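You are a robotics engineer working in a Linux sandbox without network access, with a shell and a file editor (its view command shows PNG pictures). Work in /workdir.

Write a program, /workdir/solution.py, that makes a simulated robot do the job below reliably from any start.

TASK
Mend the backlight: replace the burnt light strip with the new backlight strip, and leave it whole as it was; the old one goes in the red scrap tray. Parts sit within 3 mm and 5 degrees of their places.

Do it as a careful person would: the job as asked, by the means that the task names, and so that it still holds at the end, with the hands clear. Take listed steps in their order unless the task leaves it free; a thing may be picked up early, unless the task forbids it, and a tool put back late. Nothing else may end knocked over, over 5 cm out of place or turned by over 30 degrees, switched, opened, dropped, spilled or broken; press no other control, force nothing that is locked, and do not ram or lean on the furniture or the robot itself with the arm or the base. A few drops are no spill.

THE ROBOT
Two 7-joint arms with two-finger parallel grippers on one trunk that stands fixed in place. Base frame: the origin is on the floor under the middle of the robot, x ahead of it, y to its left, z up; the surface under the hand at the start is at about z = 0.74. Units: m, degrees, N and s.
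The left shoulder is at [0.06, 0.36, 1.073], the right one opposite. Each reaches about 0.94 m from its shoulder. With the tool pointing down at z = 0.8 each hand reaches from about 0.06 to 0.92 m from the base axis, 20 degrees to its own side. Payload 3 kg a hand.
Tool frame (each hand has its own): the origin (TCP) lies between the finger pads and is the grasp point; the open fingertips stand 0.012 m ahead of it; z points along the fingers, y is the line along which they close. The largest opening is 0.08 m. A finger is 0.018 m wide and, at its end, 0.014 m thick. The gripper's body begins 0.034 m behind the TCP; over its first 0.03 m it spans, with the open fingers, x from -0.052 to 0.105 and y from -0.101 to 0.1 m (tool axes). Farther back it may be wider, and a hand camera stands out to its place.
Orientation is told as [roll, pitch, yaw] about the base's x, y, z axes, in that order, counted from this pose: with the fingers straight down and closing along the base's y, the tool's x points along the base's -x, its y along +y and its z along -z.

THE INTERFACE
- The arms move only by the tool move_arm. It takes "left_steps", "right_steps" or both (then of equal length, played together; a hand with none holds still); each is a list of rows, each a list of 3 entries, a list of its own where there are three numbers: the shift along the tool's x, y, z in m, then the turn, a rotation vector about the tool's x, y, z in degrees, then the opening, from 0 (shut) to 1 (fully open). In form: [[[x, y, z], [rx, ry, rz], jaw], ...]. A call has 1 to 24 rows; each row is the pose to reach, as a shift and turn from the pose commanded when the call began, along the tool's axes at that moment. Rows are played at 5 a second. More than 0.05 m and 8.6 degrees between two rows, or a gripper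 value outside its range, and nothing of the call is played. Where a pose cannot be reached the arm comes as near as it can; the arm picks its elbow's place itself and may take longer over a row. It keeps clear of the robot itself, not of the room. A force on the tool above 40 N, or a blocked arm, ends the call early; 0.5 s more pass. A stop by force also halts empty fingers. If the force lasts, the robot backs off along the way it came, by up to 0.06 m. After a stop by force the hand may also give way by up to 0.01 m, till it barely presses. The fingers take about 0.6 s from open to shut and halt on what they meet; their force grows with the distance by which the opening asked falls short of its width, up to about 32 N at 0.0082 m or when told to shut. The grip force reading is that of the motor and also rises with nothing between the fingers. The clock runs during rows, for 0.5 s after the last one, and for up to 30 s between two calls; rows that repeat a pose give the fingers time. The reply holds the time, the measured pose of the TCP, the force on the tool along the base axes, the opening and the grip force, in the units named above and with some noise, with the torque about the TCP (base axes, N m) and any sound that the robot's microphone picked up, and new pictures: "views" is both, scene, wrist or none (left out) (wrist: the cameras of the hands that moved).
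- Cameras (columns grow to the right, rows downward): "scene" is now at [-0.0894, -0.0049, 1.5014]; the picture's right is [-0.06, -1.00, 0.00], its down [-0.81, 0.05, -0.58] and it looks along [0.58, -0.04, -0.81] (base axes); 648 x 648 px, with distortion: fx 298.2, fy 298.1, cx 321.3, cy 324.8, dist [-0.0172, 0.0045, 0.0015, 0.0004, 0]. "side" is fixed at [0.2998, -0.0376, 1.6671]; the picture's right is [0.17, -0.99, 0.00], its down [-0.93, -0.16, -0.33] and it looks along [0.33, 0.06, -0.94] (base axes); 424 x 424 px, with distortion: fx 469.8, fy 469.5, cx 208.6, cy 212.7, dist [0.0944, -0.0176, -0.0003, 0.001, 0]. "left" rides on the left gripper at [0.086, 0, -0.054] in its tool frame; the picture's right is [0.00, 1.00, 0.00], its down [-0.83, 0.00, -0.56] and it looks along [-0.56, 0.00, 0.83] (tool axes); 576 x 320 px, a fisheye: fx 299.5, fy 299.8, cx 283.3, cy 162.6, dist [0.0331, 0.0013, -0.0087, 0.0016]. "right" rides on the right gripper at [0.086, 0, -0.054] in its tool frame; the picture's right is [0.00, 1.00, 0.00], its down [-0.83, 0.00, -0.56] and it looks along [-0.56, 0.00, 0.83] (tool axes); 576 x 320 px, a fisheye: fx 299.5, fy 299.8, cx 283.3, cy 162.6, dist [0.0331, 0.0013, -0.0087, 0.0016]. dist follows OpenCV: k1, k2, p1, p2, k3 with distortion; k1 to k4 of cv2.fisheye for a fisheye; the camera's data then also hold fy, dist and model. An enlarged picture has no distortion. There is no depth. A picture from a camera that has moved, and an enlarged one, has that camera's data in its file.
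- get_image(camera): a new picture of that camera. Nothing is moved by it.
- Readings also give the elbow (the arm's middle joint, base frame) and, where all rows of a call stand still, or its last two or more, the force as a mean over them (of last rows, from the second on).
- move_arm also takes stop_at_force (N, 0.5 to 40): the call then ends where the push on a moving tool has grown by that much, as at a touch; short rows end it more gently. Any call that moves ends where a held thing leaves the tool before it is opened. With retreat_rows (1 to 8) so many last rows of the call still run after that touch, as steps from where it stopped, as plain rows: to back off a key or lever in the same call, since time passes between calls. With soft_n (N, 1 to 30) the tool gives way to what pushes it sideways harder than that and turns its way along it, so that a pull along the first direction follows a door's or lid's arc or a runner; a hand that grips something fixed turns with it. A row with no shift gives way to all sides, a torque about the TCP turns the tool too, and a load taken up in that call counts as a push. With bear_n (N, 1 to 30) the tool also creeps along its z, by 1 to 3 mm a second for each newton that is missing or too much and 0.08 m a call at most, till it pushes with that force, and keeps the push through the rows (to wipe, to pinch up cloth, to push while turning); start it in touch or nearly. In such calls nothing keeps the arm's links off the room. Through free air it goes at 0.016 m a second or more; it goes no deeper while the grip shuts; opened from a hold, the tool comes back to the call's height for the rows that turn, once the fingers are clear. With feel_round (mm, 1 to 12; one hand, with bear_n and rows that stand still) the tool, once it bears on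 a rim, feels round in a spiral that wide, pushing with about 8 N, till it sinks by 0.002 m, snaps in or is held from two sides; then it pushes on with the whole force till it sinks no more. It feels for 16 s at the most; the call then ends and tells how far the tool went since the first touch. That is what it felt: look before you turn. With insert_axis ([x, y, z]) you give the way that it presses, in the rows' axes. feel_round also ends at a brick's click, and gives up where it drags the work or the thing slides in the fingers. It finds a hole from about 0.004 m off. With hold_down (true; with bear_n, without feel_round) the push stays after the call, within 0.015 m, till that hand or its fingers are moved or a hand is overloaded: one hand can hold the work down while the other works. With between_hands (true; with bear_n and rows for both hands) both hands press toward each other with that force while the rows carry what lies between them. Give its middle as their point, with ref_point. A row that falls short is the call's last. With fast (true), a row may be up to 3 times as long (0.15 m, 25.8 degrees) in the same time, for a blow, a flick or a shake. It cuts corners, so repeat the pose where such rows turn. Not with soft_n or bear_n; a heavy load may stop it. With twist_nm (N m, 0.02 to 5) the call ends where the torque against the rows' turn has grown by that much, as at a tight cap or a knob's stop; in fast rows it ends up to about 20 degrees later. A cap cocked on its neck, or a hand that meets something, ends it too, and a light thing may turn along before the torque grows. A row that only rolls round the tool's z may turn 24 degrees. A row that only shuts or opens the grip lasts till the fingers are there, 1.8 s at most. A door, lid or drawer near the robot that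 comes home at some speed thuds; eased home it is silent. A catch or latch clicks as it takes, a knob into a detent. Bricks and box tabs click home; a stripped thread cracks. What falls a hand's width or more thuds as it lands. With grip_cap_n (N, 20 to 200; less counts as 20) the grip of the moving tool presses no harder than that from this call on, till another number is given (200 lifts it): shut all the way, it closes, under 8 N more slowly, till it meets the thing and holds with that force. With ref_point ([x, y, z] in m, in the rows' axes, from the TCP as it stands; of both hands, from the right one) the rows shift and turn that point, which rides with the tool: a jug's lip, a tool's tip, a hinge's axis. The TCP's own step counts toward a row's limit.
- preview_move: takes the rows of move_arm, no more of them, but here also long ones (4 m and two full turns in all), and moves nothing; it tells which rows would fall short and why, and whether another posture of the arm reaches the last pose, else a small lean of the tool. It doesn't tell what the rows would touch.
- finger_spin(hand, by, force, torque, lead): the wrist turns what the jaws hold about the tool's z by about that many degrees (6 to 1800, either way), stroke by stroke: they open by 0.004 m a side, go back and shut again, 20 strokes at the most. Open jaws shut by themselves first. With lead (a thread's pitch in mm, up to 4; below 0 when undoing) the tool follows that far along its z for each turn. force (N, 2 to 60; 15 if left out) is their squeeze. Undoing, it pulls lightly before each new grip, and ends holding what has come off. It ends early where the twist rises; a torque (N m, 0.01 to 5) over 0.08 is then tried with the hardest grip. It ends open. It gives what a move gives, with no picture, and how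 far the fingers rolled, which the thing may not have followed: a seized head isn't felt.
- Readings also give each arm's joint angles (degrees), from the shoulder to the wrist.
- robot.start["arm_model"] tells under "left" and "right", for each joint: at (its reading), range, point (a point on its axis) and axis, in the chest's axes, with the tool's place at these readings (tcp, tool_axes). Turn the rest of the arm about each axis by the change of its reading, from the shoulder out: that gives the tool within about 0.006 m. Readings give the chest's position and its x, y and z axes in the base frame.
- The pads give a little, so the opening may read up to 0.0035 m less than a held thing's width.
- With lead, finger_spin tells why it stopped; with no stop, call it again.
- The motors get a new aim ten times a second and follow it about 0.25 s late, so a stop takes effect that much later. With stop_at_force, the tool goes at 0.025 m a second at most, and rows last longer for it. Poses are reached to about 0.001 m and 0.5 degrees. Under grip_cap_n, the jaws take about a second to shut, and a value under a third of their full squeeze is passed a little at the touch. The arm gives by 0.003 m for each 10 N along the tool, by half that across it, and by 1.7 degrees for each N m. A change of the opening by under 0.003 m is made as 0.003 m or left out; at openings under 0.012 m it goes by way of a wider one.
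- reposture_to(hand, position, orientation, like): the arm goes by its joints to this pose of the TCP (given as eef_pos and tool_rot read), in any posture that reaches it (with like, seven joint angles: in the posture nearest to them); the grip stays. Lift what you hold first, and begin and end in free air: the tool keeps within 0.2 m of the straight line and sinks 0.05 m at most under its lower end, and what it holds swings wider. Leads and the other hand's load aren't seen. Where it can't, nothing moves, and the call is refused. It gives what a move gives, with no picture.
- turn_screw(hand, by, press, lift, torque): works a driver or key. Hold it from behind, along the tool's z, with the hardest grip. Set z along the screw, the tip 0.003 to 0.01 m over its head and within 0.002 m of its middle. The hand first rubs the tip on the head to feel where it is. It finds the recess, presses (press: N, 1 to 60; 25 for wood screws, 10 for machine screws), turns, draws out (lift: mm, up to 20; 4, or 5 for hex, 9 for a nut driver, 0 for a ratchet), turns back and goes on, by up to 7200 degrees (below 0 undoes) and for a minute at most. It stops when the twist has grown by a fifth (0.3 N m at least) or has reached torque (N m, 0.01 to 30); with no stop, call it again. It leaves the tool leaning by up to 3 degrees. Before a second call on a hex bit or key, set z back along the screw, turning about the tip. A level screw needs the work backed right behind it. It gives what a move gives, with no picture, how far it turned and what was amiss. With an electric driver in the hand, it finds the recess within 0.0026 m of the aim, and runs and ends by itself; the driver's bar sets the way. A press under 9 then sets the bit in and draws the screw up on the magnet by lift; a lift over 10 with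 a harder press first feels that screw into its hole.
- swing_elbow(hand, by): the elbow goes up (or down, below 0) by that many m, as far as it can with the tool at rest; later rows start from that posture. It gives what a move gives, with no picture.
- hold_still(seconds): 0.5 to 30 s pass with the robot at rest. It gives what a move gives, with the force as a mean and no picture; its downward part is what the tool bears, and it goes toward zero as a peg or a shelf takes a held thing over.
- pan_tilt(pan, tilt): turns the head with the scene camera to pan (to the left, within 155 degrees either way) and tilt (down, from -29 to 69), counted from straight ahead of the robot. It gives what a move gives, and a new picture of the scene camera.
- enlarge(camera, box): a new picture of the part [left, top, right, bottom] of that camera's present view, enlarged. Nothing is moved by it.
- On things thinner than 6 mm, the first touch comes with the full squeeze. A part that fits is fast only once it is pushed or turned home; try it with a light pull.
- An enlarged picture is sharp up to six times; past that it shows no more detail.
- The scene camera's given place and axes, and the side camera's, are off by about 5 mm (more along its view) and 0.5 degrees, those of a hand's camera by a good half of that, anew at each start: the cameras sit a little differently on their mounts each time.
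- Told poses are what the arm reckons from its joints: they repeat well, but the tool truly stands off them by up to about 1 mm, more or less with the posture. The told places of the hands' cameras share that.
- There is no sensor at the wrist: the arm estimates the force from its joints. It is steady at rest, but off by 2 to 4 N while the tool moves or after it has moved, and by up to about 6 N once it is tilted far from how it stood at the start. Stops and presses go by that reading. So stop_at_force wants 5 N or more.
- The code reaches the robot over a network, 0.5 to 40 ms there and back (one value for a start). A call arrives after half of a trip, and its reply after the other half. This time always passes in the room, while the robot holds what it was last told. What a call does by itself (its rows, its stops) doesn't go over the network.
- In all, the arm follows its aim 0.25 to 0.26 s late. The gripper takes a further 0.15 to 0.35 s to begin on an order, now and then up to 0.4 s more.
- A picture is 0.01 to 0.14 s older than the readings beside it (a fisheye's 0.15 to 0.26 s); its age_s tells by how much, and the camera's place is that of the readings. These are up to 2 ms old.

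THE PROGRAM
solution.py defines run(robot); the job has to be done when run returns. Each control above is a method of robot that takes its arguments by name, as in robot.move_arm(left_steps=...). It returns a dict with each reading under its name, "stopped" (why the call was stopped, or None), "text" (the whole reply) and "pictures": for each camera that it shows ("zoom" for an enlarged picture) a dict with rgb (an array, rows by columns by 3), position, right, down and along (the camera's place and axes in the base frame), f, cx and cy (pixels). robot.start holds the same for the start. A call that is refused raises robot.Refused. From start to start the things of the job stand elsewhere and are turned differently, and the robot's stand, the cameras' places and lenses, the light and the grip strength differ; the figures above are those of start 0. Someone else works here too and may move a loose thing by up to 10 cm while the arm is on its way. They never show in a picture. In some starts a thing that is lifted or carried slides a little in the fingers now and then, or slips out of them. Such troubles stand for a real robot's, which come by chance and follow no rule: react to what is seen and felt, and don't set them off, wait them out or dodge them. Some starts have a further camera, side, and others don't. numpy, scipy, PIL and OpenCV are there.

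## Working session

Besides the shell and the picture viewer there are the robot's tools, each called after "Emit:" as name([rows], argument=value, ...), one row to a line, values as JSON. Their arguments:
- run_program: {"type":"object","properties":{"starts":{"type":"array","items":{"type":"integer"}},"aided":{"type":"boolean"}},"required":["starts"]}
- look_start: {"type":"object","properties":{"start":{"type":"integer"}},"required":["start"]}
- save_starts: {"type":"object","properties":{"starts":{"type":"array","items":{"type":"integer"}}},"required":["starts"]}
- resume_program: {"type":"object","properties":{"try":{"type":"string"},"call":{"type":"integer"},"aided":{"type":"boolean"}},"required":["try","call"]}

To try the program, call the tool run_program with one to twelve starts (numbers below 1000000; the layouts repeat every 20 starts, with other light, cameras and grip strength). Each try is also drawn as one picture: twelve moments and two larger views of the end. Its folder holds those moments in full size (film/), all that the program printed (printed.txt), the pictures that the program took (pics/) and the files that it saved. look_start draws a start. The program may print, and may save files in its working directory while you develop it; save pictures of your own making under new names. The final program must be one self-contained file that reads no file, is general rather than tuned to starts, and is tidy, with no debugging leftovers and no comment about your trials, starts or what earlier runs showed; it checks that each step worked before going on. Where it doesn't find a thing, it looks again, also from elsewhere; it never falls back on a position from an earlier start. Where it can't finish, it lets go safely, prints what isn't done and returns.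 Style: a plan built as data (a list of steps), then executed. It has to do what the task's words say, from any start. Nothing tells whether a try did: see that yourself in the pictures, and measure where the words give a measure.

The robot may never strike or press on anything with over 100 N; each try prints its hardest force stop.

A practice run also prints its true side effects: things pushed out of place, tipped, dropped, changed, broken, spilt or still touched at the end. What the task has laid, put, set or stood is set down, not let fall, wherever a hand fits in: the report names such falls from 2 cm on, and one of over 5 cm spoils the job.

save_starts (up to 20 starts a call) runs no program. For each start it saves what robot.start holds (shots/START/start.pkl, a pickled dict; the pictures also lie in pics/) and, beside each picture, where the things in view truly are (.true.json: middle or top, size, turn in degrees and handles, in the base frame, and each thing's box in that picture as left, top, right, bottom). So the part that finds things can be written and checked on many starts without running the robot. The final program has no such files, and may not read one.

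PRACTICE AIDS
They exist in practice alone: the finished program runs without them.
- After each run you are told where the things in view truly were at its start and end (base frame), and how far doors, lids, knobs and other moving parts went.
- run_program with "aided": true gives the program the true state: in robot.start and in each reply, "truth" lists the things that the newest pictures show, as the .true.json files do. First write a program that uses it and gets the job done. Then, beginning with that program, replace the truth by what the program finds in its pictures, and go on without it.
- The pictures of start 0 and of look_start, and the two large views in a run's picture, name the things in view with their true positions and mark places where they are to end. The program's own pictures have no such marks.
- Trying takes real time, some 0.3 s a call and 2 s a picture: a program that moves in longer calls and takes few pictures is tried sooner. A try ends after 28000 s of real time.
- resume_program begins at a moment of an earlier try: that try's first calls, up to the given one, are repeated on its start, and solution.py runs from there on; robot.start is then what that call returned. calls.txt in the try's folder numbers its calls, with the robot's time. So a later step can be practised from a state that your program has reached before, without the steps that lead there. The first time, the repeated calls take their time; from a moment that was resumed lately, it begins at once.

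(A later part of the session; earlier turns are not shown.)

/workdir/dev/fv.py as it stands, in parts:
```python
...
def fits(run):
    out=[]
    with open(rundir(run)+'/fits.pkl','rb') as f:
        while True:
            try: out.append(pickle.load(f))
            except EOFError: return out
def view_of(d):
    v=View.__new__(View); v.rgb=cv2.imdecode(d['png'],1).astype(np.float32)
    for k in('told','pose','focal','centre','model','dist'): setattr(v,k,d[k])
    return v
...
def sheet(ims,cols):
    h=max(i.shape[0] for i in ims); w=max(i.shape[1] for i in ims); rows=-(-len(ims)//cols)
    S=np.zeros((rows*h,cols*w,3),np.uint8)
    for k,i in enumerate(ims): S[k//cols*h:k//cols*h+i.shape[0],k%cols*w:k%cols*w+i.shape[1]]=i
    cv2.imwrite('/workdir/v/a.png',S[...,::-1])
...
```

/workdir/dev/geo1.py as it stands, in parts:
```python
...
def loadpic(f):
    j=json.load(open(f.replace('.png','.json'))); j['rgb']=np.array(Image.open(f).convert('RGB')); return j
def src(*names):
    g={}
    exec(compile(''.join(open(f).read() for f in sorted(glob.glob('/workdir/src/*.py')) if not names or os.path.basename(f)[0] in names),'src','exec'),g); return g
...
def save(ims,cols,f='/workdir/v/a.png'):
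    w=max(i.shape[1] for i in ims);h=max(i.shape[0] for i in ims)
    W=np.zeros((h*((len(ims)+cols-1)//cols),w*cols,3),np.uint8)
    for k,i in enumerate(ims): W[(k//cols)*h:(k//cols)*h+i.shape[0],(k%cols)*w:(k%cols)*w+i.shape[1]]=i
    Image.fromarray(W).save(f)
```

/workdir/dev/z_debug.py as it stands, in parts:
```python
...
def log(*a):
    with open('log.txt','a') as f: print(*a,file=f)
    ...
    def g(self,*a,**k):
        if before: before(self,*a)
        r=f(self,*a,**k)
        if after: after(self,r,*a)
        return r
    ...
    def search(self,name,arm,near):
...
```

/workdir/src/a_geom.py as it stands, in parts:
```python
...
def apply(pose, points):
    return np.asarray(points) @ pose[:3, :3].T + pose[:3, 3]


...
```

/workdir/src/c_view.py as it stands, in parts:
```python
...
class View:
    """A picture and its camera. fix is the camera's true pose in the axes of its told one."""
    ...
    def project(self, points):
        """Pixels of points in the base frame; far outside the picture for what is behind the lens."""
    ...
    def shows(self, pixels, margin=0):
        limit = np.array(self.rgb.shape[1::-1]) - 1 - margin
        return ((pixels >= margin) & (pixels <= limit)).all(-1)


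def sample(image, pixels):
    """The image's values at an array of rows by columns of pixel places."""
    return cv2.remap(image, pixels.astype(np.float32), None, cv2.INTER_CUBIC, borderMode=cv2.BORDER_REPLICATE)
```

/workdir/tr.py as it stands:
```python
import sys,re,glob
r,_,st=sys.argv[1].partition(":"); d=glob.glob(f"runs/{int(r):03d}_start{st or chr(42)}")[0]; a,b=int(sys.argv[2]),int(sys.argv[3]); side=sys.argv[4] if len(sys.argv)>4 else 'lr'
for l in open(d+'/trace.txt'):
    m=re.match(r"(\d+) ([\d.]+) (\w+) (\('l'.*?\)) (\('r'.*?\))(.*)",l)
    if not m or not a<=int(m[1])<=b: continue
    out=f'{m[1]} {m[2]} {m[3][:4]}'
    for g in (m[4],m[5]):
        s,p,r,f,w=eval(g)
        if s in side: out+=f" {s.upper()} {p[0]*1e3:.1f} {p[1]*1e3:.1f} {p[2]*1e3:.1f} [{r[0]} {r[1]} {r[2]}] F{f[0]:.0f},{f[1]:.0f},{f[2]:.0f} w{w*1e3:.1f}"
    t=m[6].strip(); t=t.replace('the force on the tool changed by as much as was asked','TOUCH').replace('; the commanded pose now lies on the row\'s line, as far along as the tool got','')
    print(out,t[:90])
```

```bash
cd /workdir && for s in 3 7 9 12 14; do echo "--- $s"; awk '/== put_in diffuser/{f=1} /== put_in far/{f=0} f' runs/023_start$s/log.txt | cut -c1-150; done; echo; for s in 3 7; do awk '/== set_aside diffuser/{f=1} /== find_burnt/{f=0} f' runs/023_start$s/log.txt | cut -c1-150; done
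```

```text
--- 3
== put_in diffuser #480 t=566.9
  pan r #486 f65 [0.0 1.5 -0.3 | 0.00 -0.00 0.50] s=0.97/118 
  part #490 f66 [0.2 1.1 0.0 | 0.04 -0.05 -0.08] s=1.00/64 T(-0,-0,0 yaw 0 tilt 0) w=24.1
  held #496 f67 [-0.5 -0.0 -0.4 | -0.16 0.55 0.24] s=0.88/17 T(-0,-1,-2 yaw -0 tilt 1) w=3.5
  held #499 f68 [-0.6 0.0 -0.2 | -0.11 0.30 -0.70] s=0.94/18 T(0,-1,-1 yaw 1 tilt 0) w=3.5
  pan r #499 f69 [0.5 -0.0 -0.0 | -0.00 0.00 -0.05] s=1.00/10 T(-1,1,-0 yaw 0 tilt 0)
  above [0.0 0.3 16.0 | -0.17 0.05 0.08] F=-1
  touch [-0.4 -0.4 11.8 | -0.47 -0.06 -0.22] F=-1
  held #505 f70 [-0.2 0.0 -0.2 | -0.15 0.32 -1.05] s=0.72/18 T(1,-1,-1 yaw 2 tilt 1) w=3.5
  held #508 f71 [-0.3 0.0 -0.1 | -0.11 0.11 -0.63] s=0.74/19 T(1,-1,-2 yaw 2 tilt 1) w=3.5
  pan r #508 f72 [-0.1 -0.0 0.0 | 0.00 -0.00 0.02] s=1.00/8 T(-0,1,-0 yaw 0 tilt 0)
  above [0.1 0.3 16.3 | 0.19 -0.11 0.19] F=-1
  touch [-0.1 0.6 14.5 | 0.29 -0.10 0.19] F=1
  held #514 f73 [-0.7 0.0 -0.1 | -0.13 0.22 -0.25] s=0.68/19 T(2,-0,-1 yaw 2 tilt 0) w=3.5
  held #517 f74 [-0.7 0.0 0.1 | -0.03 -0.10 -0.12] s=0.68/19 T(2,-1,-1 yaw 2 tilt 0) w=3.5
  pan r #517 f75 [-0.0 0.0 0.0 | 0.00 0.00 0.00] s=0.00/0 T(-0,1,-0 yaw 0 tilt 0)
  TROUBLE the pan is not where it was #517
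  held #521 f76 [-0.0 -0.0 -0.1 | -0.08 0.15 0.07] s=0.21/19 T(2,-1,-2 yaw 2 tilt 0) w=3.5
  let go z=1.3
  pan r #530 f77 [-0.3 0.1 -0.0 | -0.01 0.00 0.02] s=0.94/118 
  part #534 f78 [2.9 -0.5 0.1 | 0.04 -0.04 2.63] s=1.00/63 T(-0,-0,0 yaw 0 tilt 0) w=23.5
  held #540 f79 [-0.8 -0.0 -0.4 | -0.18 0.49 0.15] s=0.88/17 T(-0,0,-2 yaw 0 tilt 1) w=3.5
  held #543 f80 [0.4 0.0 -0.1 | -0.03 0.31 0.22] s=0.61/18 T(-1,-0,-0 yaw 0 tilt 0) w=3.5
  pan r #543 f81 [0.4 -0.0 -0.0 | -0.00 0.00 -0.03] s=1.00/10 T(-0,1,-0 yaw 0 tilt 0)
  above [0.1 -0.0 15.8 | -0.11 0.21 0.11] F=-1
  touch [0.4 0.1 -0.0 | -0.22 0.01 0.11] F=1
  home [0.4 0.1 -0.0 | -0.22 0.01 0.11] F=1
  let go z=27.7
--- 7
== put_in diffuser #560 t=651.1
  pan r #566 f80 [1.0 0.8 -0.0 | 0.00 -0.00 0.43] s=1.00/97 
  part #570 f81 [-0.1 -4.6 -0.0 | 0.02 -0.00 -0.15] s=1.00/60 T(0,-1,0 yaw 0 tilt 0) w=24.0
  held #576 f82 [-0.9 0.0 -0.3 | -0.13 0.29 -0.15] s=0.88/16 T(0,-1,-1 yaw 0 tilt 1) w=3.5
  held #579 f83 [0.0 -0.0 -0.2 | -0.06 0.26 0.09] s=0.71/17 T(1,-1,-1 yaw 0 tilt 1) w=3.5
  pan r #579 f84 [-0.5 0.0 0.0 | -0.00 -0.00 -0.05] s=1.00/9 T(1,-0,-0 yaw 0 tilt 0)
  above [-0.2 0.8 15.3 | -0.09 0.25 0.22] F=-1
  touch [-0.5 0.5 -0.3 | -0.19 -0.25 0.12] F=-0
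  home [-0.5 0.5 -0.3 | -0.19 -0.25 0.12] F=-0
  let go z=27.1
--- 9
== put_in diffuser #450 t=547.4
  pan r #456 f56 [-0.7 -0.2 0.6 | -0.01 -0.00 -0.18] s=0.96/112 
  part #460 f57 [-0.5 -0.5 0.1 | -0.01 0.06 -0.07] s=1.00/66 T(-0,1,-0 yaw 0 tilt 0) w=24.1
  held #466 f58 [-0.1 -0.0 0.3 | 0.09 -0.42 -0.09] s=1.00/19 T(0,0,-3 yaw -0 tilt 1) w=3.5
  held #469 f59 [0.2 0.0 -0.0 | -0.00 0.06 0.34] s=0.58/19 T(0,1,-4 yaw -0 tilt 1) w=3.6
  pan r #469 f60 [0.0 -0.0 -0.0 | -0.00 0.00 -0.07] s=1.00/10 
  above [-0.7 0.3 16.2 | -0.01 -0.07 0.15] F=-2
  touch [-0.2 0.0 -0.4 | -0.01 -0.37 0.25] F=2
  home [-0.2 0.0 -0.4 | -0.01 -0.37 0.25] F=2
  let go z=27.6
--- 12
== put_in diffuser #431 t=524.6
  pan r #437 f50 [0.6 -0.3 -0.1 | -0.00 0.00 0.07] s=0.97/116 
  part #441 f51 [-0.0 -0.8 0.3 | 0.02 0.01 -0.17] s=1.00/65 T(1,1,0 yaw 0 tilt 0) w=24.1
  held #447 f52 [-0.9 -0.0 -0.5 | -0.20 0.64 -0.11] s=0.84/19 T(2,0,-2 yaw 1 tilt 1) w=3.6
  held #450 f53 [-0.5 -0.0 -0.4 | -0.16 0.52 -0.08] s=0.74/19 T(2,0,-1 yaw -0 tilt 0) w=3.6
  pan r #450 f54 [-0.6 -0.0 0.0 | 0.00 -0.00 0.03] s=1.00/10 T(1,1,-1 yaw -0 tilt 0)
  above [-0.2 0.2 16.8 | -0.05 -0.04 -0.02] F=-1
  touch [-0.3 0.0 0.3 | -0.15 -0.04 -0.02] F=0
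  home [-0.3 0.0 0.3 | -0.15 -0.04 -0.02] F=0
  let go z=28.3
--- 14
== put_in diffuser #499 t=596.0
  pan r #505 f65 [0.4 0.7 0.0 | -0.01 0.00 -0.11] s=0.96/116 
  part #509 f66 [0.2 0.6 0.8 | 0.05 -0.03 0.19] s=1.00/64 T(-0,-0,-1 yaw -0 tilt 0) w=24.0
  held #515 f67 [-0.0 0.0 0.0 | 0.02 -0.08 -0.20] s=0.72/18 T(-0,-0,-4 yaw 1 tilt 1) w=3.6
  held #518 f68 [-0.1 0.0 -0.0 | -0.00 -0.04 -0.05] s=0.44/18 T(-0,-0,-5 yaw 0 tilt 1) w=3.6
  pan r #518 f69 [-0.4 0.0 0.0 | -0.00 -0.00 -0.08] s=1.00/10 T(0,-0,-1 yaw 0 tilt 0)
  above [-0.2 -0.6 15.3 | -0.08 0.08 -0.08] F=-2
  touch [0.2 0.2 -0.1 | -0.08 -0.22 -0.08] F=-1
  home [0.2 0.2 -0.1 | -0.08 -0.22 -0.08] F=-1
  let go z=27.9

== set_aside diffuser #204 t=271.0
  pan r #208 f22 [0.1 -0.5 0.2 | 0.02 0.01 -0.12] s=1.00/87 T(-0,-0,0 yaw -1 tilt 0)
  held #215 f23 [-1.3 0.0 0.1 | -0.01 -0.17 -0.48] s=0.59/17 T(0,0,-3 yaw -0 tilt 1) w=3.5
  held #218 f24 [1.1 0.0 0.0 | 0.02 0.17 0.65] s=0.82/17 T(-1,1,-3 yaw -1 tilt 1) w=3.5
  let go z=1.6
== set_aside diffuser #224 t=300.8
  pan r #228 f25 [2.6 -0.5 -1.6 | 0.01 0.02 -0.39] s=0.94/72 T(-2,-4,2 yaw 1 tilt 0)
  held #235 f26 [-0.7 0.0 -0.2 | -0.06 0.11 -0.13] s=0.69/16 T(1,-5,0 yaw -0 tilt 1) w=3.5
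  held #238 f27 [0.3 0.0 0.0 | 0.02 -0.01 0.11] s=1.00/16 T(0,-5,-1 yaw 0 tilt 1) w=3.5
  #240 t=321.9 stopped in row 11 (right hand): the force on the tool passed its limit at 40 N (the readings are from after the stop); the commanded po
  let go z=-0.8
```

View /workdir/start0/pics/000_scene.png

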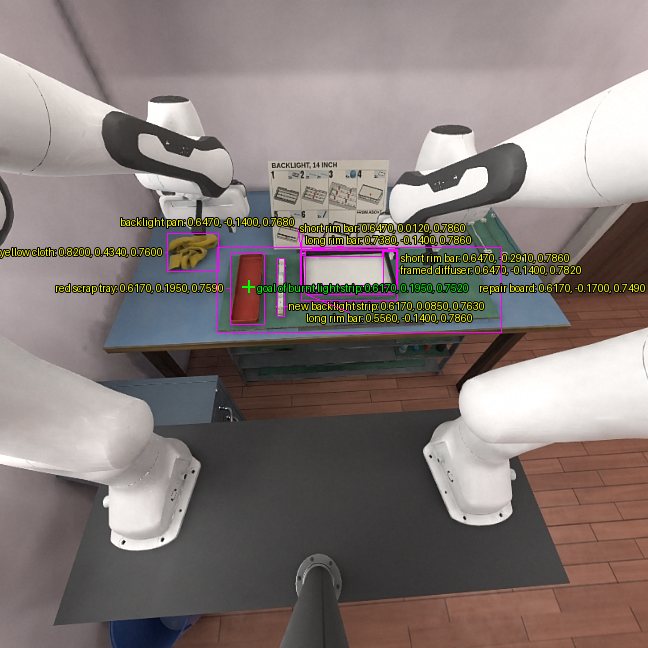

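```bash
cd /workdir && ls runs/023_start14/pics | grep -v json | awk -F_ '{print $2}' | sort | uniq -c; ls runs/023_start14/pics | grep scene; ls runs/023_start1/pics | grep -v json | tr '\n' ' '; cat dev/geo1.py | head -40; ls shots/0 shots/0/pics
```

```text
     33 left.png
     45 right.png
      4 scene.png
      1 side.png
     16 zoom.png
000_scene.json
000_scene.png
003_scene.json
003_scene.png
364_scene.json
364_scene.png
386_scene.json
386_scene.png
000_left.png 000_right.png 000_scene.png 000_side.png 003_scene.png 015_left.png 019_left.png 022_left.png 026_left.png 037_right.png 041_right.png 044_right.png 048_right.png 051_right.png 092_right.png 093_scene.png 097_right.png 098_scene.png 101_right.png 102_scene.png 105_right.png 106_scene.png 110_right.png 111_scene.png 114_right.png 115_scene.png 118_right.png 119_scene.png 122_right.png 123_scene.png import sys,json,glob,os; sys.path.insert(0,'/workdir')
import numpy as np, cv2
from PIL import Image
def loadpic(f):
    j=json.load(open(f.replace('.png','.json'))); j['rgb']=np.array(Image.open(f).convert('RGB')); return j
def src(*names):
    g={}
    exec(compile(''.join(open(f).read() for f in sorted(glob.glob('/workdir/src/*.py')) if not names or os.path.basename(f)[0] in names),'src','exec'),g); return g
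def rect(G,v,org,ex,ey,w,h,res=0.0001,tick=0.001,gain=1.0):
    """plane picture: origin org, axes ex (right), ey (down)"""
    a=np.arange(int(w/res))*res; b=np.arange(int(h/res))*res
    P=np.array(org)+a[None,:,None]*np.array(ex)+b[:,None,None]*np.array(ey)
    uv=v.project(P); im=G['sample'](v.rgb,uv); im[~v.shows(uv)]=0
    im=np.clip(255*(np.clip(im,0,255)/255*gain)**0.8,0,255).astype(np.uint8).copy()
    for k in range(int(w/tick)+1):
        x=int(round(k*tick/res)); cv2.line(im,(x,0),(x,14 if k%5==0 else 6),(255,255,0))
        if k%5==0: cv2.putText(im,str(round(k*tick*1000)),(x+2,26),0,0.4,(255,255,0))
    for k in range(int(h/tick)+1):
        y=int(round(k*tick/res)); cv2.line(im,(0,y),(14 if k%5==0 else 6,y),(255,255,0))
        if k%5==0: cv2.putText(im,str(round(k*tick*1000)),(16,y+4),0,0.4,(255,255,0))
    return im
def save(ims,cols,f='/workdir/v/a.png'):
    w=max(i.shape[1] for i in ims);h=max(i.shape[0] for i in ims)
    W=np.zeros((h*((len(ims)+cols-1)//cols),w*cols,3),np.uint8)
    for k,i in enumerate(ims): W[(k//cols)*h:(k//cols)*h+i.shape[0],(k%cols)*w:(k%cols)*w+i.shape[1]]=i
    Image.fromarray(W).save(f)
shots/0:
pics
start.pkl

shots/0/pics:
000_left.json
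000_left.png
000_left.true.json
000_right.json
000_right.png
000_right.true.json
000_scene.json
000_scene.png
000_scene.true.json
000_side.json
000_side.png
000_side.true.json
```

```bash
cd /workdir && ls runs/023_start14/pics | grep zoom | head; cat runs/023_start14/pics/003_scene.json; python - <<'E'
import cv2,numpy as np,glob
fs=[f'runs/023_start{s}/pics/003_scene.png' for s in (1,3,7,9,12,14)]
ims=[cv2.imread(f)[120:420,100:580] for f in fs]
cv2.imwrite('v/a.png',np.vstack([np.hstack(ims[:3]),np.hstack(ims[3:])]))
E
```

```text
307_zoom.json
307_zoom.png
308_zoom.json
308_zoom.png
312_zoom.json
312_zoom.png
313_zoom.json
313_zoom.png
353_zoom.json
353_zoom.png
{"position": [-0.0817, -0.0062, 1.5124], "right": [-0.0747, -0.9972, 0.0], "down": [-0.7237, 0.0543, -0.688], "along": [0.6861, -0.0514, -0.7257], "f": 329.2, "cx": 321.3, "cy": 324.8, "fy": 329.1, "dist": [-0.0172, 0.0045, 0.0015, 0.0004, 0], "model": "radial", "age_s": 0.121}
```

View /workdir/v/a.png

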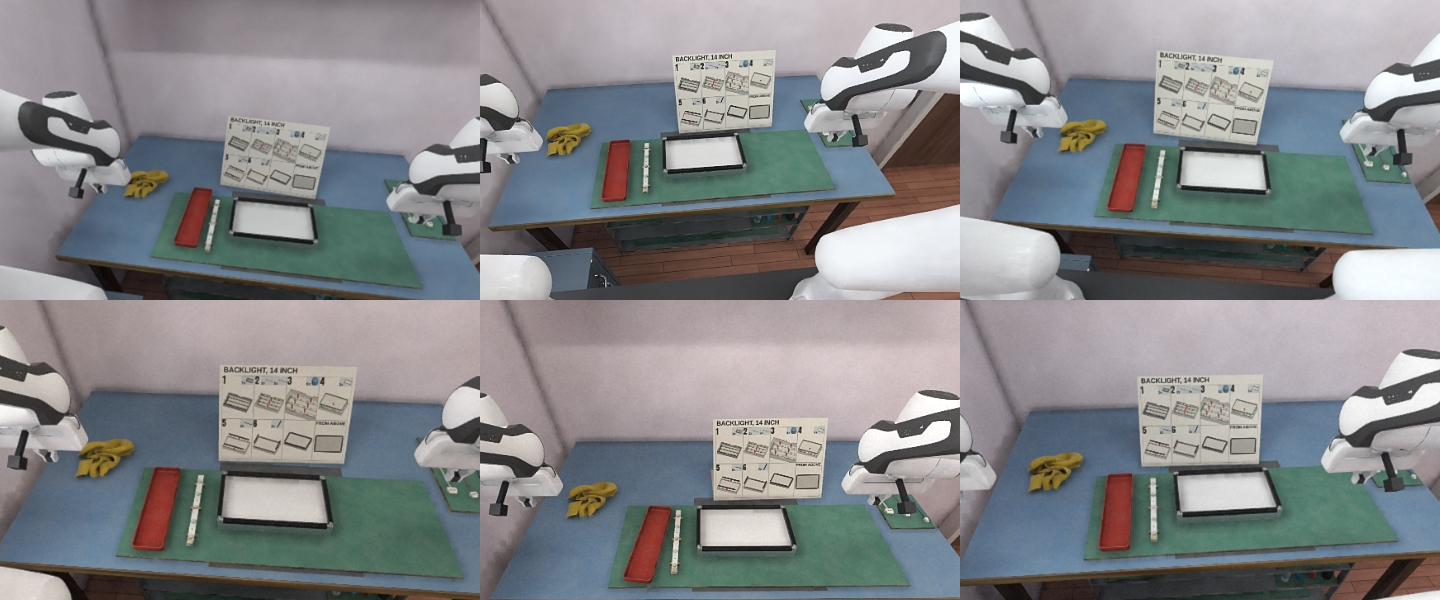

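```bash
cd /workdir && cat runs/023_start14/pics/307_zoom.json; echo; python -c "
import cv2;print(cv2.imread('runs/023_start14/pics/307_zoom.png').shape)"; grep -n -i "zoom\|enlarge" runs/023_start14/calls.txt | head -3; sed -n '305,309p' runs/023_start14/calls.txt | cut -c1-200; sed -n '306,308p' runs/023_start14/trace.txt | cut -c1-600; python tr.py 23:1 55 75 r
```

```text
{"position": [0.6512, -0.0262, 0.8641], "right": [1.0, -0.0005, -0.0016], "down": [0.0005, -0.8245, 0.5659], "along": [-0.0016, -0.5659, -0.8245], "f": 1884.8, "cx": 289.9, "cy": -430.5, "age_s": 0.18}
(576, 576, 3)
271:271 359.6 s enlarge
272:272 359.6 s enlarge
276:276 363.3 s enlarge
305 399.9 s move_arm
306 401.8 s move_arm
307 402.9 s move_arm
308 403.6 s move_arm
309 405.4 s move_arm
306 401.8 move_arm ('l', [0.6525, -0.0873, 0.7762], [7.7, -5.8, -90.2], [-1.8, 2.4, 12.1], 0.0) ('r', [0.6514, -0.2172, 0.7788], [0.0, 0.0, 90.0], [0.2, -0.2, 0.6], 0.012) heard: pop
307 402.9 move_arm ('l', [0.6526, -0.0871, 0.7959], [7.6, -5.8, -90.2], [0.6, 0.3, -0.2], 0.0) ('r', [0.6514, -0.2172, 0.7784], [0.0, 0.0, 90.0], [0.3, 0.1, -0.4], 0.012) 
308 403.6 move_arm ('l', [0.6532, -0.0867, 0.8325], [7.6, -5.8, -90.2], [0.6, 0.4, -0.6], 0.0) ('r', [0.6514, -0.2172, 0.7783], [0.1, 0.0, 90.0], [0.5, 0.3, -1.0], 0.012) 
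55 88.9 move R 541.8 -241.3 793.0 [0.0 0.0 -0.1] F2,-1,0 w11.8 
56 90.1 move R 541.8 -241.3 793.0 [0.0 0.1 0.0] F0,-0,-3 w11.8 
57 91.2 move R 541.8 -241.4 793.0 [0.0 0.3 0.0] F3,1,-8 w11.8 
58 92.3 move R 541.6 -241.5 793.0 [0.0 0.3 -0.1] F2,-0,-9 w11.8 
59 93.4 move R 541.5 -241.4 793.8 [-0.1 0.2 -0.1] F2,0,-10 w11.8 
60 94.5 move R 541.4 -241.5 794.7 [-0.1 0.1 -0.1] F2,2,-11 w11.8 
61 95.6 move R 541.3 -241.6 794.7 [-0.1 0.0 -0.1] F2,2,-11 w11.8 
62 96.7 move R 541.3 -241.6 794.5 [0.0 0.0 -0.1] F2,2,-12 w11.8 
63 97.8 move R 541.3 -241.7 794.2 [0.0 0.0 -0.1] F3,1,-11 w11.8 
64 99.0 move R 541.3 -241.7 794.8 [-0.1 0.0 -0.1] F3,2,-11 w11.8 
65 100.1 move R 541.5 -241.5 799.3 [0.0 0.0 -0.1] F1,-2,1 w11.8 heard: pop
66 101.2 move R 541.8 -241.3 798.6 [0.0 0.0 -0.1] F3,-3,0 w11.8 
67 101.9 move R 541.8 -241.3 798.7 [0.0 0.0 -0.1] F2,-1,0 w11.8 
68 104.2 move R 541.8 -241.3 798.7 [0.0 0.0 -0.1] F1,-3,0 w11.8 
69 105.3 repo R 541.7 -241.3 798.7 [0.0 0.0 -0.1] F0,-2,1 w11.8 
70 106.5 move R 541.2 -241.2 818.3 [0.0 0.0 0.0] F1,-1,0 w0.0 stopped in row 2 (right hand): the held thing left the tool; the commanded pose is now the
71 107.2 move R 541.6 -241.3 832.3 [0.0 0.0 0.0] F2,-1,0 w0.0 
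72 108.3 move R 541.6 -241.1 833.2 [0.0 0.0 0.0] F2,-1,0 w28.0 
73 109.0 move R 576.8 -241.1 832.9 [0.0 0.2 0.0] F-0,0,1 w28.0 
74 109.7 move R 575.6 -240.5 811.8 [0.0 0.0 0.0] F1,-2,0 w28.0 
75 110.8 hold R 575.6 -240.9 811.6 [0.0 0.0 0.0] F0,-2,0 w28.0 
```

```bash
cd /workdir && python - <<'E'
import cv2,numpy as np,glob,json
ims=[cv2.imread('runs/023_start14/pics/307_zoom.png'),cv2.imread('runs/023_start1/pics/092_right.png'),cv2.imread('runs/023_start1/pics/097_right.png')]
ims=[cv2.resize(i,None,fx=320/i.shape[0],fy=320/i.shape[0],interpolation=cv2.INTER_AREA) for i in ims]
cv2.imwrite('v/a.png',np.hstack(ims))
for s in range(20):
    t=json.load(open(f'shots/{s}/pics/000_scene.true.json')); t=t if isinstance(t,list) else t.get('things',t)
    d={x['name']:x for x in t}
    p=[x for x in t if 'diffuser' in x['name']]
    print(s,[(x['name'][:9],np.round(np.subtract(x['centre'][:2],p[0]['centre'][:2])*1e3).astype(int).tolist(),x['yaw']) for x in t if any(k in x['name'] for k in('tray','new','board','leaf'))] if p else None)
E
```

```text
0 [('new backl', [-30, 225], 0.0), ('red scrap', [-30, 335], -90.0), ('repair bo', [-30, -30], -90.0)]
1 [('new backl', [-30, 225], 0.0), ('red scrap', [5, 301], 88.0), ('repair bo', [-30, -30], -90.0), ('leaflet', [296, 12], -95.0)]
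2 [('new backl', [-30, 225], 0.0), ('leaflet', [259, -88], -88.0), ('red scrap', [-30, 335], -90.0), ('repair bo', [-30, -30], -90.0)]
3 [('new backl', [-30, 225], 0.0), ('red scrap', [-30, 335], -90.0), ('repair bo', [-30, -30], -90.0)]
4 [('new backl', [-30, 225], 0.0), ('red scrap', [-30, 335], -90.0), ('repair bo', [-30, -30], -90.0), ('leaflet', [277, 47], -90.0)]
5 [('new backl', [-30, 225], 0.0), ('repair bo', [-30, -30], -90.0), ('red scrap', [-30, 335], -90.0), ('leaflet', [264, -16], -90.0)]
6 [('new backl', [-30, 225], 0.0), ('red scrap', [-30, 335], -90.0), ('leaflet', [294, -43], -86.0), ('repair bo', [-30, -30], -90.0)]
7 [('new backl', [-30, 225], 0.0), ('red scrap', [-30, 335], -90.0), ('repair bo', [-30, -30], -90.0), ('leaflet', [292, 60], -95.0)]
8 [('new backl', [-30, 225], 0.0), ('repair bo', [-30, -30], -90.0), ('red scrap', [-30, 335], -90.0), ('leaflet', [288, -29], -99.0)]
9 [('new backl', [-30, 225], 0.0), ('repair bo', [-30, -30], -90.0), ('red scrap', [-30, 335], -90.0), ('leaflet', [295, -29], -88.0)]
10 [('new backl', [-30, 225], 0.0), ('repair bo', [-30, -30], -90.0), ('red scrap', [-30, 335], -90.0), ('leaflet', [265, -81], -86.0)]
11 [('new backl', [-30, 225], 0.0), ('repair bo', [-30, -30], -90.0), ('red scrap', [-30, 335], -90.0)]
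12 [('new backl', [-30, 225], 0.0), ('red scrap', [-38, 312], -98.0), ('repair bo', [-30, -30], -90.0), ('leaflet', [271, -114], -88.0)]
13 [('new backl', [-30, 225], 0.0), ('red scrap', [-30, 335], -90.0), ('repair bo', [-30, -30], -90.0), ('leaflet', [280, 28], -81.0)]
14 [('new backl', [-30, 225], 0.0), ('red scrap', [-30, 335], -90.0), ('repair bo', [-30, -30], -90.0)]
15 [('new backl', [-30, 225], 0.0), ('red scrap', [-30, 335], -90.0), ('leaflet', [284, -65], -81.0), ('repair bo', [-30, -30], -90.0)]
16 [('new backl', [-30, 225], 0.0), ('repair bo', [-30, -30], -90.0), ('red scrap', [-30, 335], -90.0), ('leaflet', [262, -53], -94.0)]
17 [('new backl', [-30, 225], 0.0), ('red scrap', [-30, 335], -90.0), ('leaflet', [276, -106], -83.0), ('repair bo', [-30, -30], -90.0)]
18 [('new backl', [-30, 225], 0.0), ('red scrap', [-30, 335], -90.0), ('repair bo', [-30, -30], -90.0), ('leaflet', [286, 33], -80.0)]
19 [('new backl', [-30, 225], 0.0), ('red scrap', [-30, 335], -90.0), ('repair bo', [-30, -30], -90.0), ('leaflet', [297, 40], -80.0)]
```

View /workdir/v/a.png

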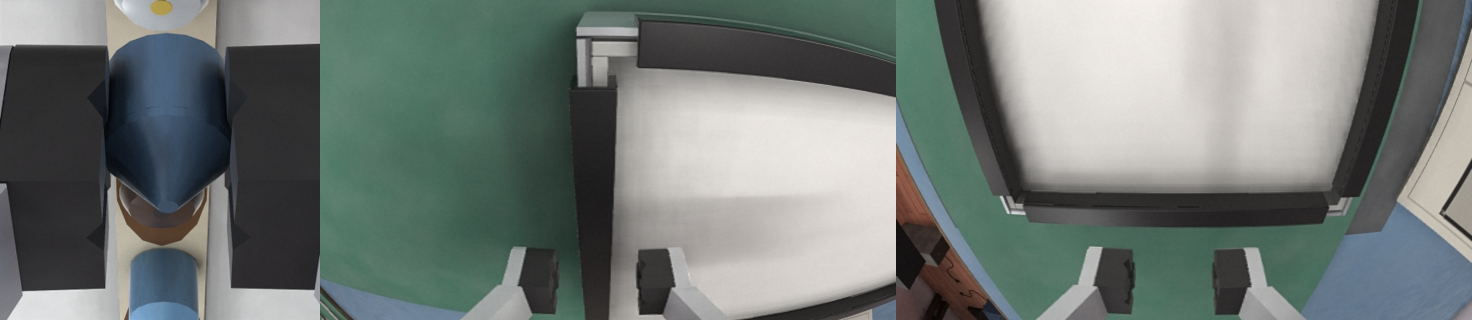

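```bash
cd /workdir && cat > dev/t10.py <<'E'
from geo1 import *
G=src('a','b','c'); globals().update(G)
def things(s,c):
    t=json.load(open(f'shots/{s}/pics/000_{c}.true.json')); return t if isinstance(t,list) else t['things']
ims=[]
for s in (1,2,5,12):
  P=[t for t in things(s,'scene') if 'diffuser' in t['name']][0]['centre']
  for c in ('left','scene'):
    v=View(loadpic(f'shots/{s}/pics/000_{c}.png'))
    x=np.arange(.2,-.22,-.0015)+P[0]; y=np.arange(.45,-.3,-.0015)+P[1]
    pts=np.stack(np.broadcast_arrays(x[:,None],y[None],.765),-1); uv=v.project(pts); im=sample(v.rgb,uv); im[~v.shows(uv)]=0
    ims.append(np.clip(im,0,255).astype(np.uint8))
save(ims,2)
E
cd dev && python - <<'E'
import os; os.chdir('/workdir'); import sys; sys.path.insert(0,'dev'); exec(open('dev/t10.py').read())
E
```

```text
(no output)
```

View /workdir/v/a.png

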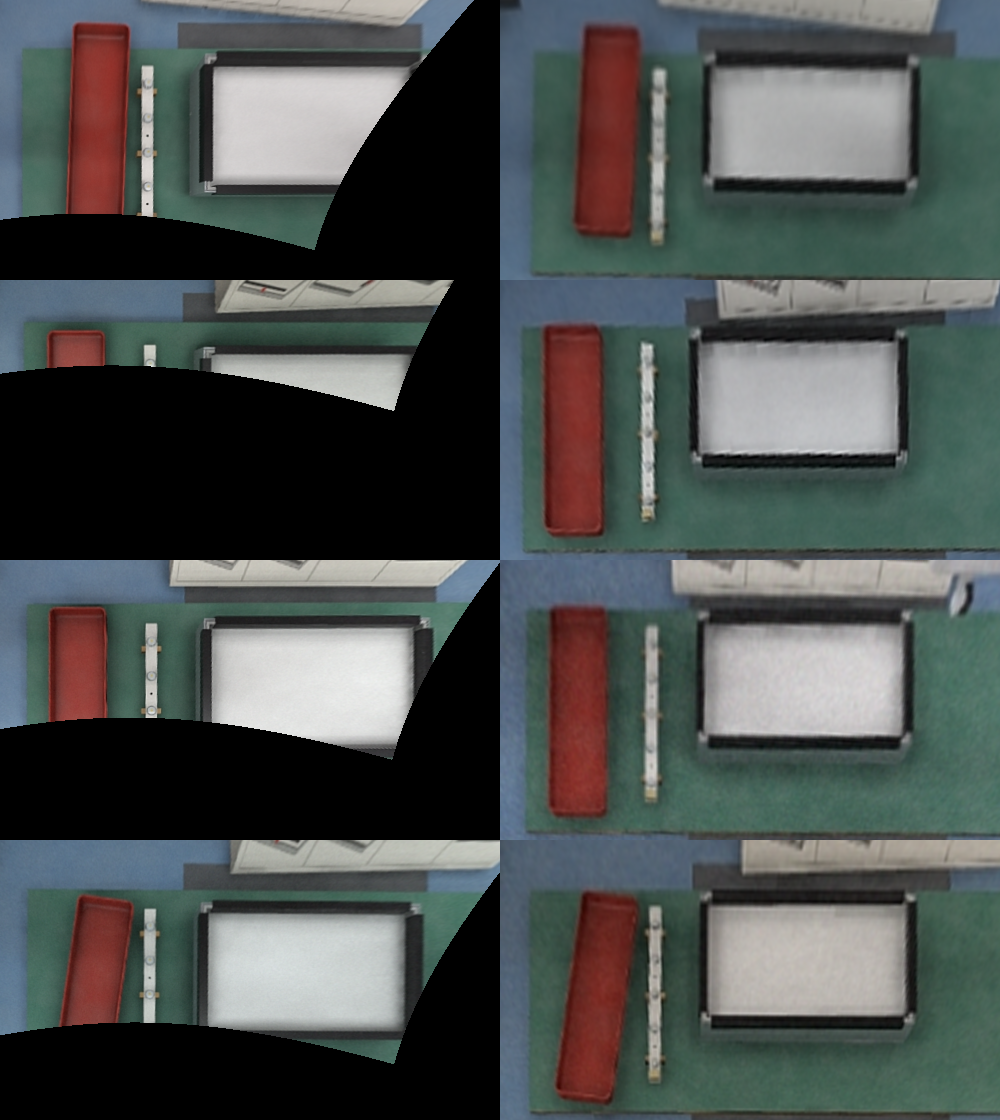

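```bash
cd /workdir && cat > dev/t11.py <<'E'
import sys; sys.path.insert(0,'dev')
from geo1 import *
import fv
G=src('a','b','c'); globals().update(G)
def things(s,c):
    t=json.load(open(f'shots/{s}/pics/000_{c}.true.json')); return t if isinstance(t,list) else t['things']
D={}
M=np.array([[1,-1,0],[0,-1,1],[1/3,1/3,1/3]]).T
def add(k,v,pts,ref):
    uv=v.project(np.array(pts,float)); ok=v.shows(uv,3)
    if ok.any(): D.setdefault(k,[]).append((np.median(np.log(np.maximum(sample(v.rgb,uv[ok][None])[0],0)+8),0)-ref)@M)
def boardref(v):
    t=np.log(cv2.blur(v.rgb,(3,3))+8); g=(t@[-1,2,-1]>.35)&(t[...,1]>t[...,0]+.15)&(t[...,1]>t[...,2]); 
    return (np.median(t[g],0),g.mean()) if g.any() else (None,0)
for s in range(20):
  P=[t for t in things(s,'scene') if 'diffuser' in t['name']]
  if not P: continue
  P=np.array([*P[0]['centre'][:2],.748])
  for c in ('left','right','scene'):
    v=View(loadpic(f'shots/{s}/pics/000_{c}.png')); ref,sh=boardref(v)
    if sh<.01: continue
    D.setdefault('ref',[]).append(ref@M)
    add('sheet',v,[P+(x,y,.029) for x in(-.04,0,.04) for y in(-.1,0,.1)],ref)
    add('tray',v,[P+(x,.325,.004) for x in(-.04,0,.04,.08)],ref)
    add('table',v,[P+(x,.52,-.008) for x in(-.04,0,.04,.08)],ref)
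    add('board',v,[P+(x,-.3,0) for x in(-.04,0,.04,.08)],ref)
    if c!='scene':
      add('bar',v,[P+(.091,y,.043) for y in(-.1,-.05,0,.05,.1)],ref)
      add('mat',v,[P+(.16,y,-.006) for y in(.14,.16,.18)],ref)
      add('strip',v,[P+(-.03+x,.225,.012) for x in(-.078,-.026,.078,.125)],ref)
for s in (3,7,9,12,14):
  for d in fv.fits(f'23:{s}'):
    sh=d['group'][0][0]; n=len(sh['hulls'])
    v=fv.view_of(d); ref,share=boardref(v)
    if share<.1 or len(d['group'])>1 or d['support']<.6: continue
    z=d['result'][2,3]; held=z>.77
    if held: continue
    if n==1 and len(sh['hulls'][0])>8: add('cap',v,apply(d['result'],[(0,0,.0156),(.003,0,.012),(-.003,0,.012),(0,.003,.012),(0,-.003,.012)]),ref)
    elif n==1: add('bar2',v,apply(d['result'],[(0,y,.012) for y in(-.04,0,.04)]),ref)
    elif n>3: add('plug',v,apply(d['result'],[(0,.124,.01)]),ref); add('strip2',v,apply(d['result'],[(0,.026,.002),(.005,.078,.002)]),ref)
    else: add('diff2',v,apply(d['result'],[(-.05,0,.002),(-.05,-.05,.002)]),ref)
np.set_printoptions(precision=2,suppress=True)
for k,a in D.items(): a=np.array(a); print(k,len(a),np.median(a,0),np.percentile(a,8,0),np.percentile(a,92,0))
E
python dev/t11.py
```

```text
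ref 60 [-0.33 -0.13  4.57] [-0.36 -0.16  4.43] [-0.3  -0.09  4.75]
sheet 59 [0.34 0.11 0.75] [0.32 0.1  0.69] [0.35 0.12 0.93]
tray 57 [ 1.18  0.01 -0.23] [ 1.05 -0.02 -0.34] [1.23 0.04 0.05]
table 43 [0.15 0.29 0.2 ] [0.13 0.27 0.11] [0.17 0.3  0.38]
bar 40 [ 0.35  0.13 -0.72] [ 0.21  0.05 -1.01] [ 0.39  0.15 -0.53]
mat 40 [ 0.31  0.14 -0.06] [ 0.28  0.11 -0.26] [0.35 0.16 0.04]
strip 40 [0.33 0.09 0.78] [0.3  0.08 0.35] [0.36 0.1  0.9 ]
board 40 [0.   0.   0.04] [-0.01 -0.01 -0.  ] [0.02 0.01 0.08]
diff2 18 [0.32 0.11 0.81] [0.31 0.1  0.71] [0.34 0.13 1.08]
plug 5 [ 0.4  -0.14  0.63] [ 0.39 -0.15  0.61] [ 0.41 -0.13  0.67]
strip2 5 [0.33 0.09 0.8 ] [0.32 0.09 0.77] [0.34 0.1  0.82]
cap 9 [0.03 0.29 0.42] [0.02 0.22 0.32] [0.07 0.31 0.48]
bar2 26 [ 0.34  0.14 -0.45] [ 0.32  0.1  -0.52] [ 0.36  0.16 -0.2 ]
```

```bash
cd /workdir && for s in 3 7 9 12 14; do grep -A2 "== find_burnt" runs/023_start$s/log.txt | grep pan | cut -c1-40; done; python - <<'E'
import sys; sys.path.insert(0,'dev')
import fv,re,numpy as np,cv2
ims=[]
for s in (3,7,9,12):
    L=open(f'runs/023_start{s}/log.txt').read(); k=int(re.search(r'== find_burnt.*\n(?:.*\n)*?.*? f(\d+) ',L)[1])
    ims.append(fv.view_of(fv.fits(f'23:{s}')[k]).rgb.astype(np.uint8))
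fv.sheet(ims,2)
E
```

```text
  pan l #228 f25 [-1.5 -0.8 0.4 | 0.03 0
  pan l #248 f28 [-1.7 -4.0 2.2 | 0.02 0
  pan l #235 f25 [0.8 0.7 -0.4 | 0.01 0.
  pan l #236 f25 [-0.8 -0.3 0.2 | -0.00 
  pan l #238 f25 [-0.2 0.4 -0.5 | 0.01 0
```

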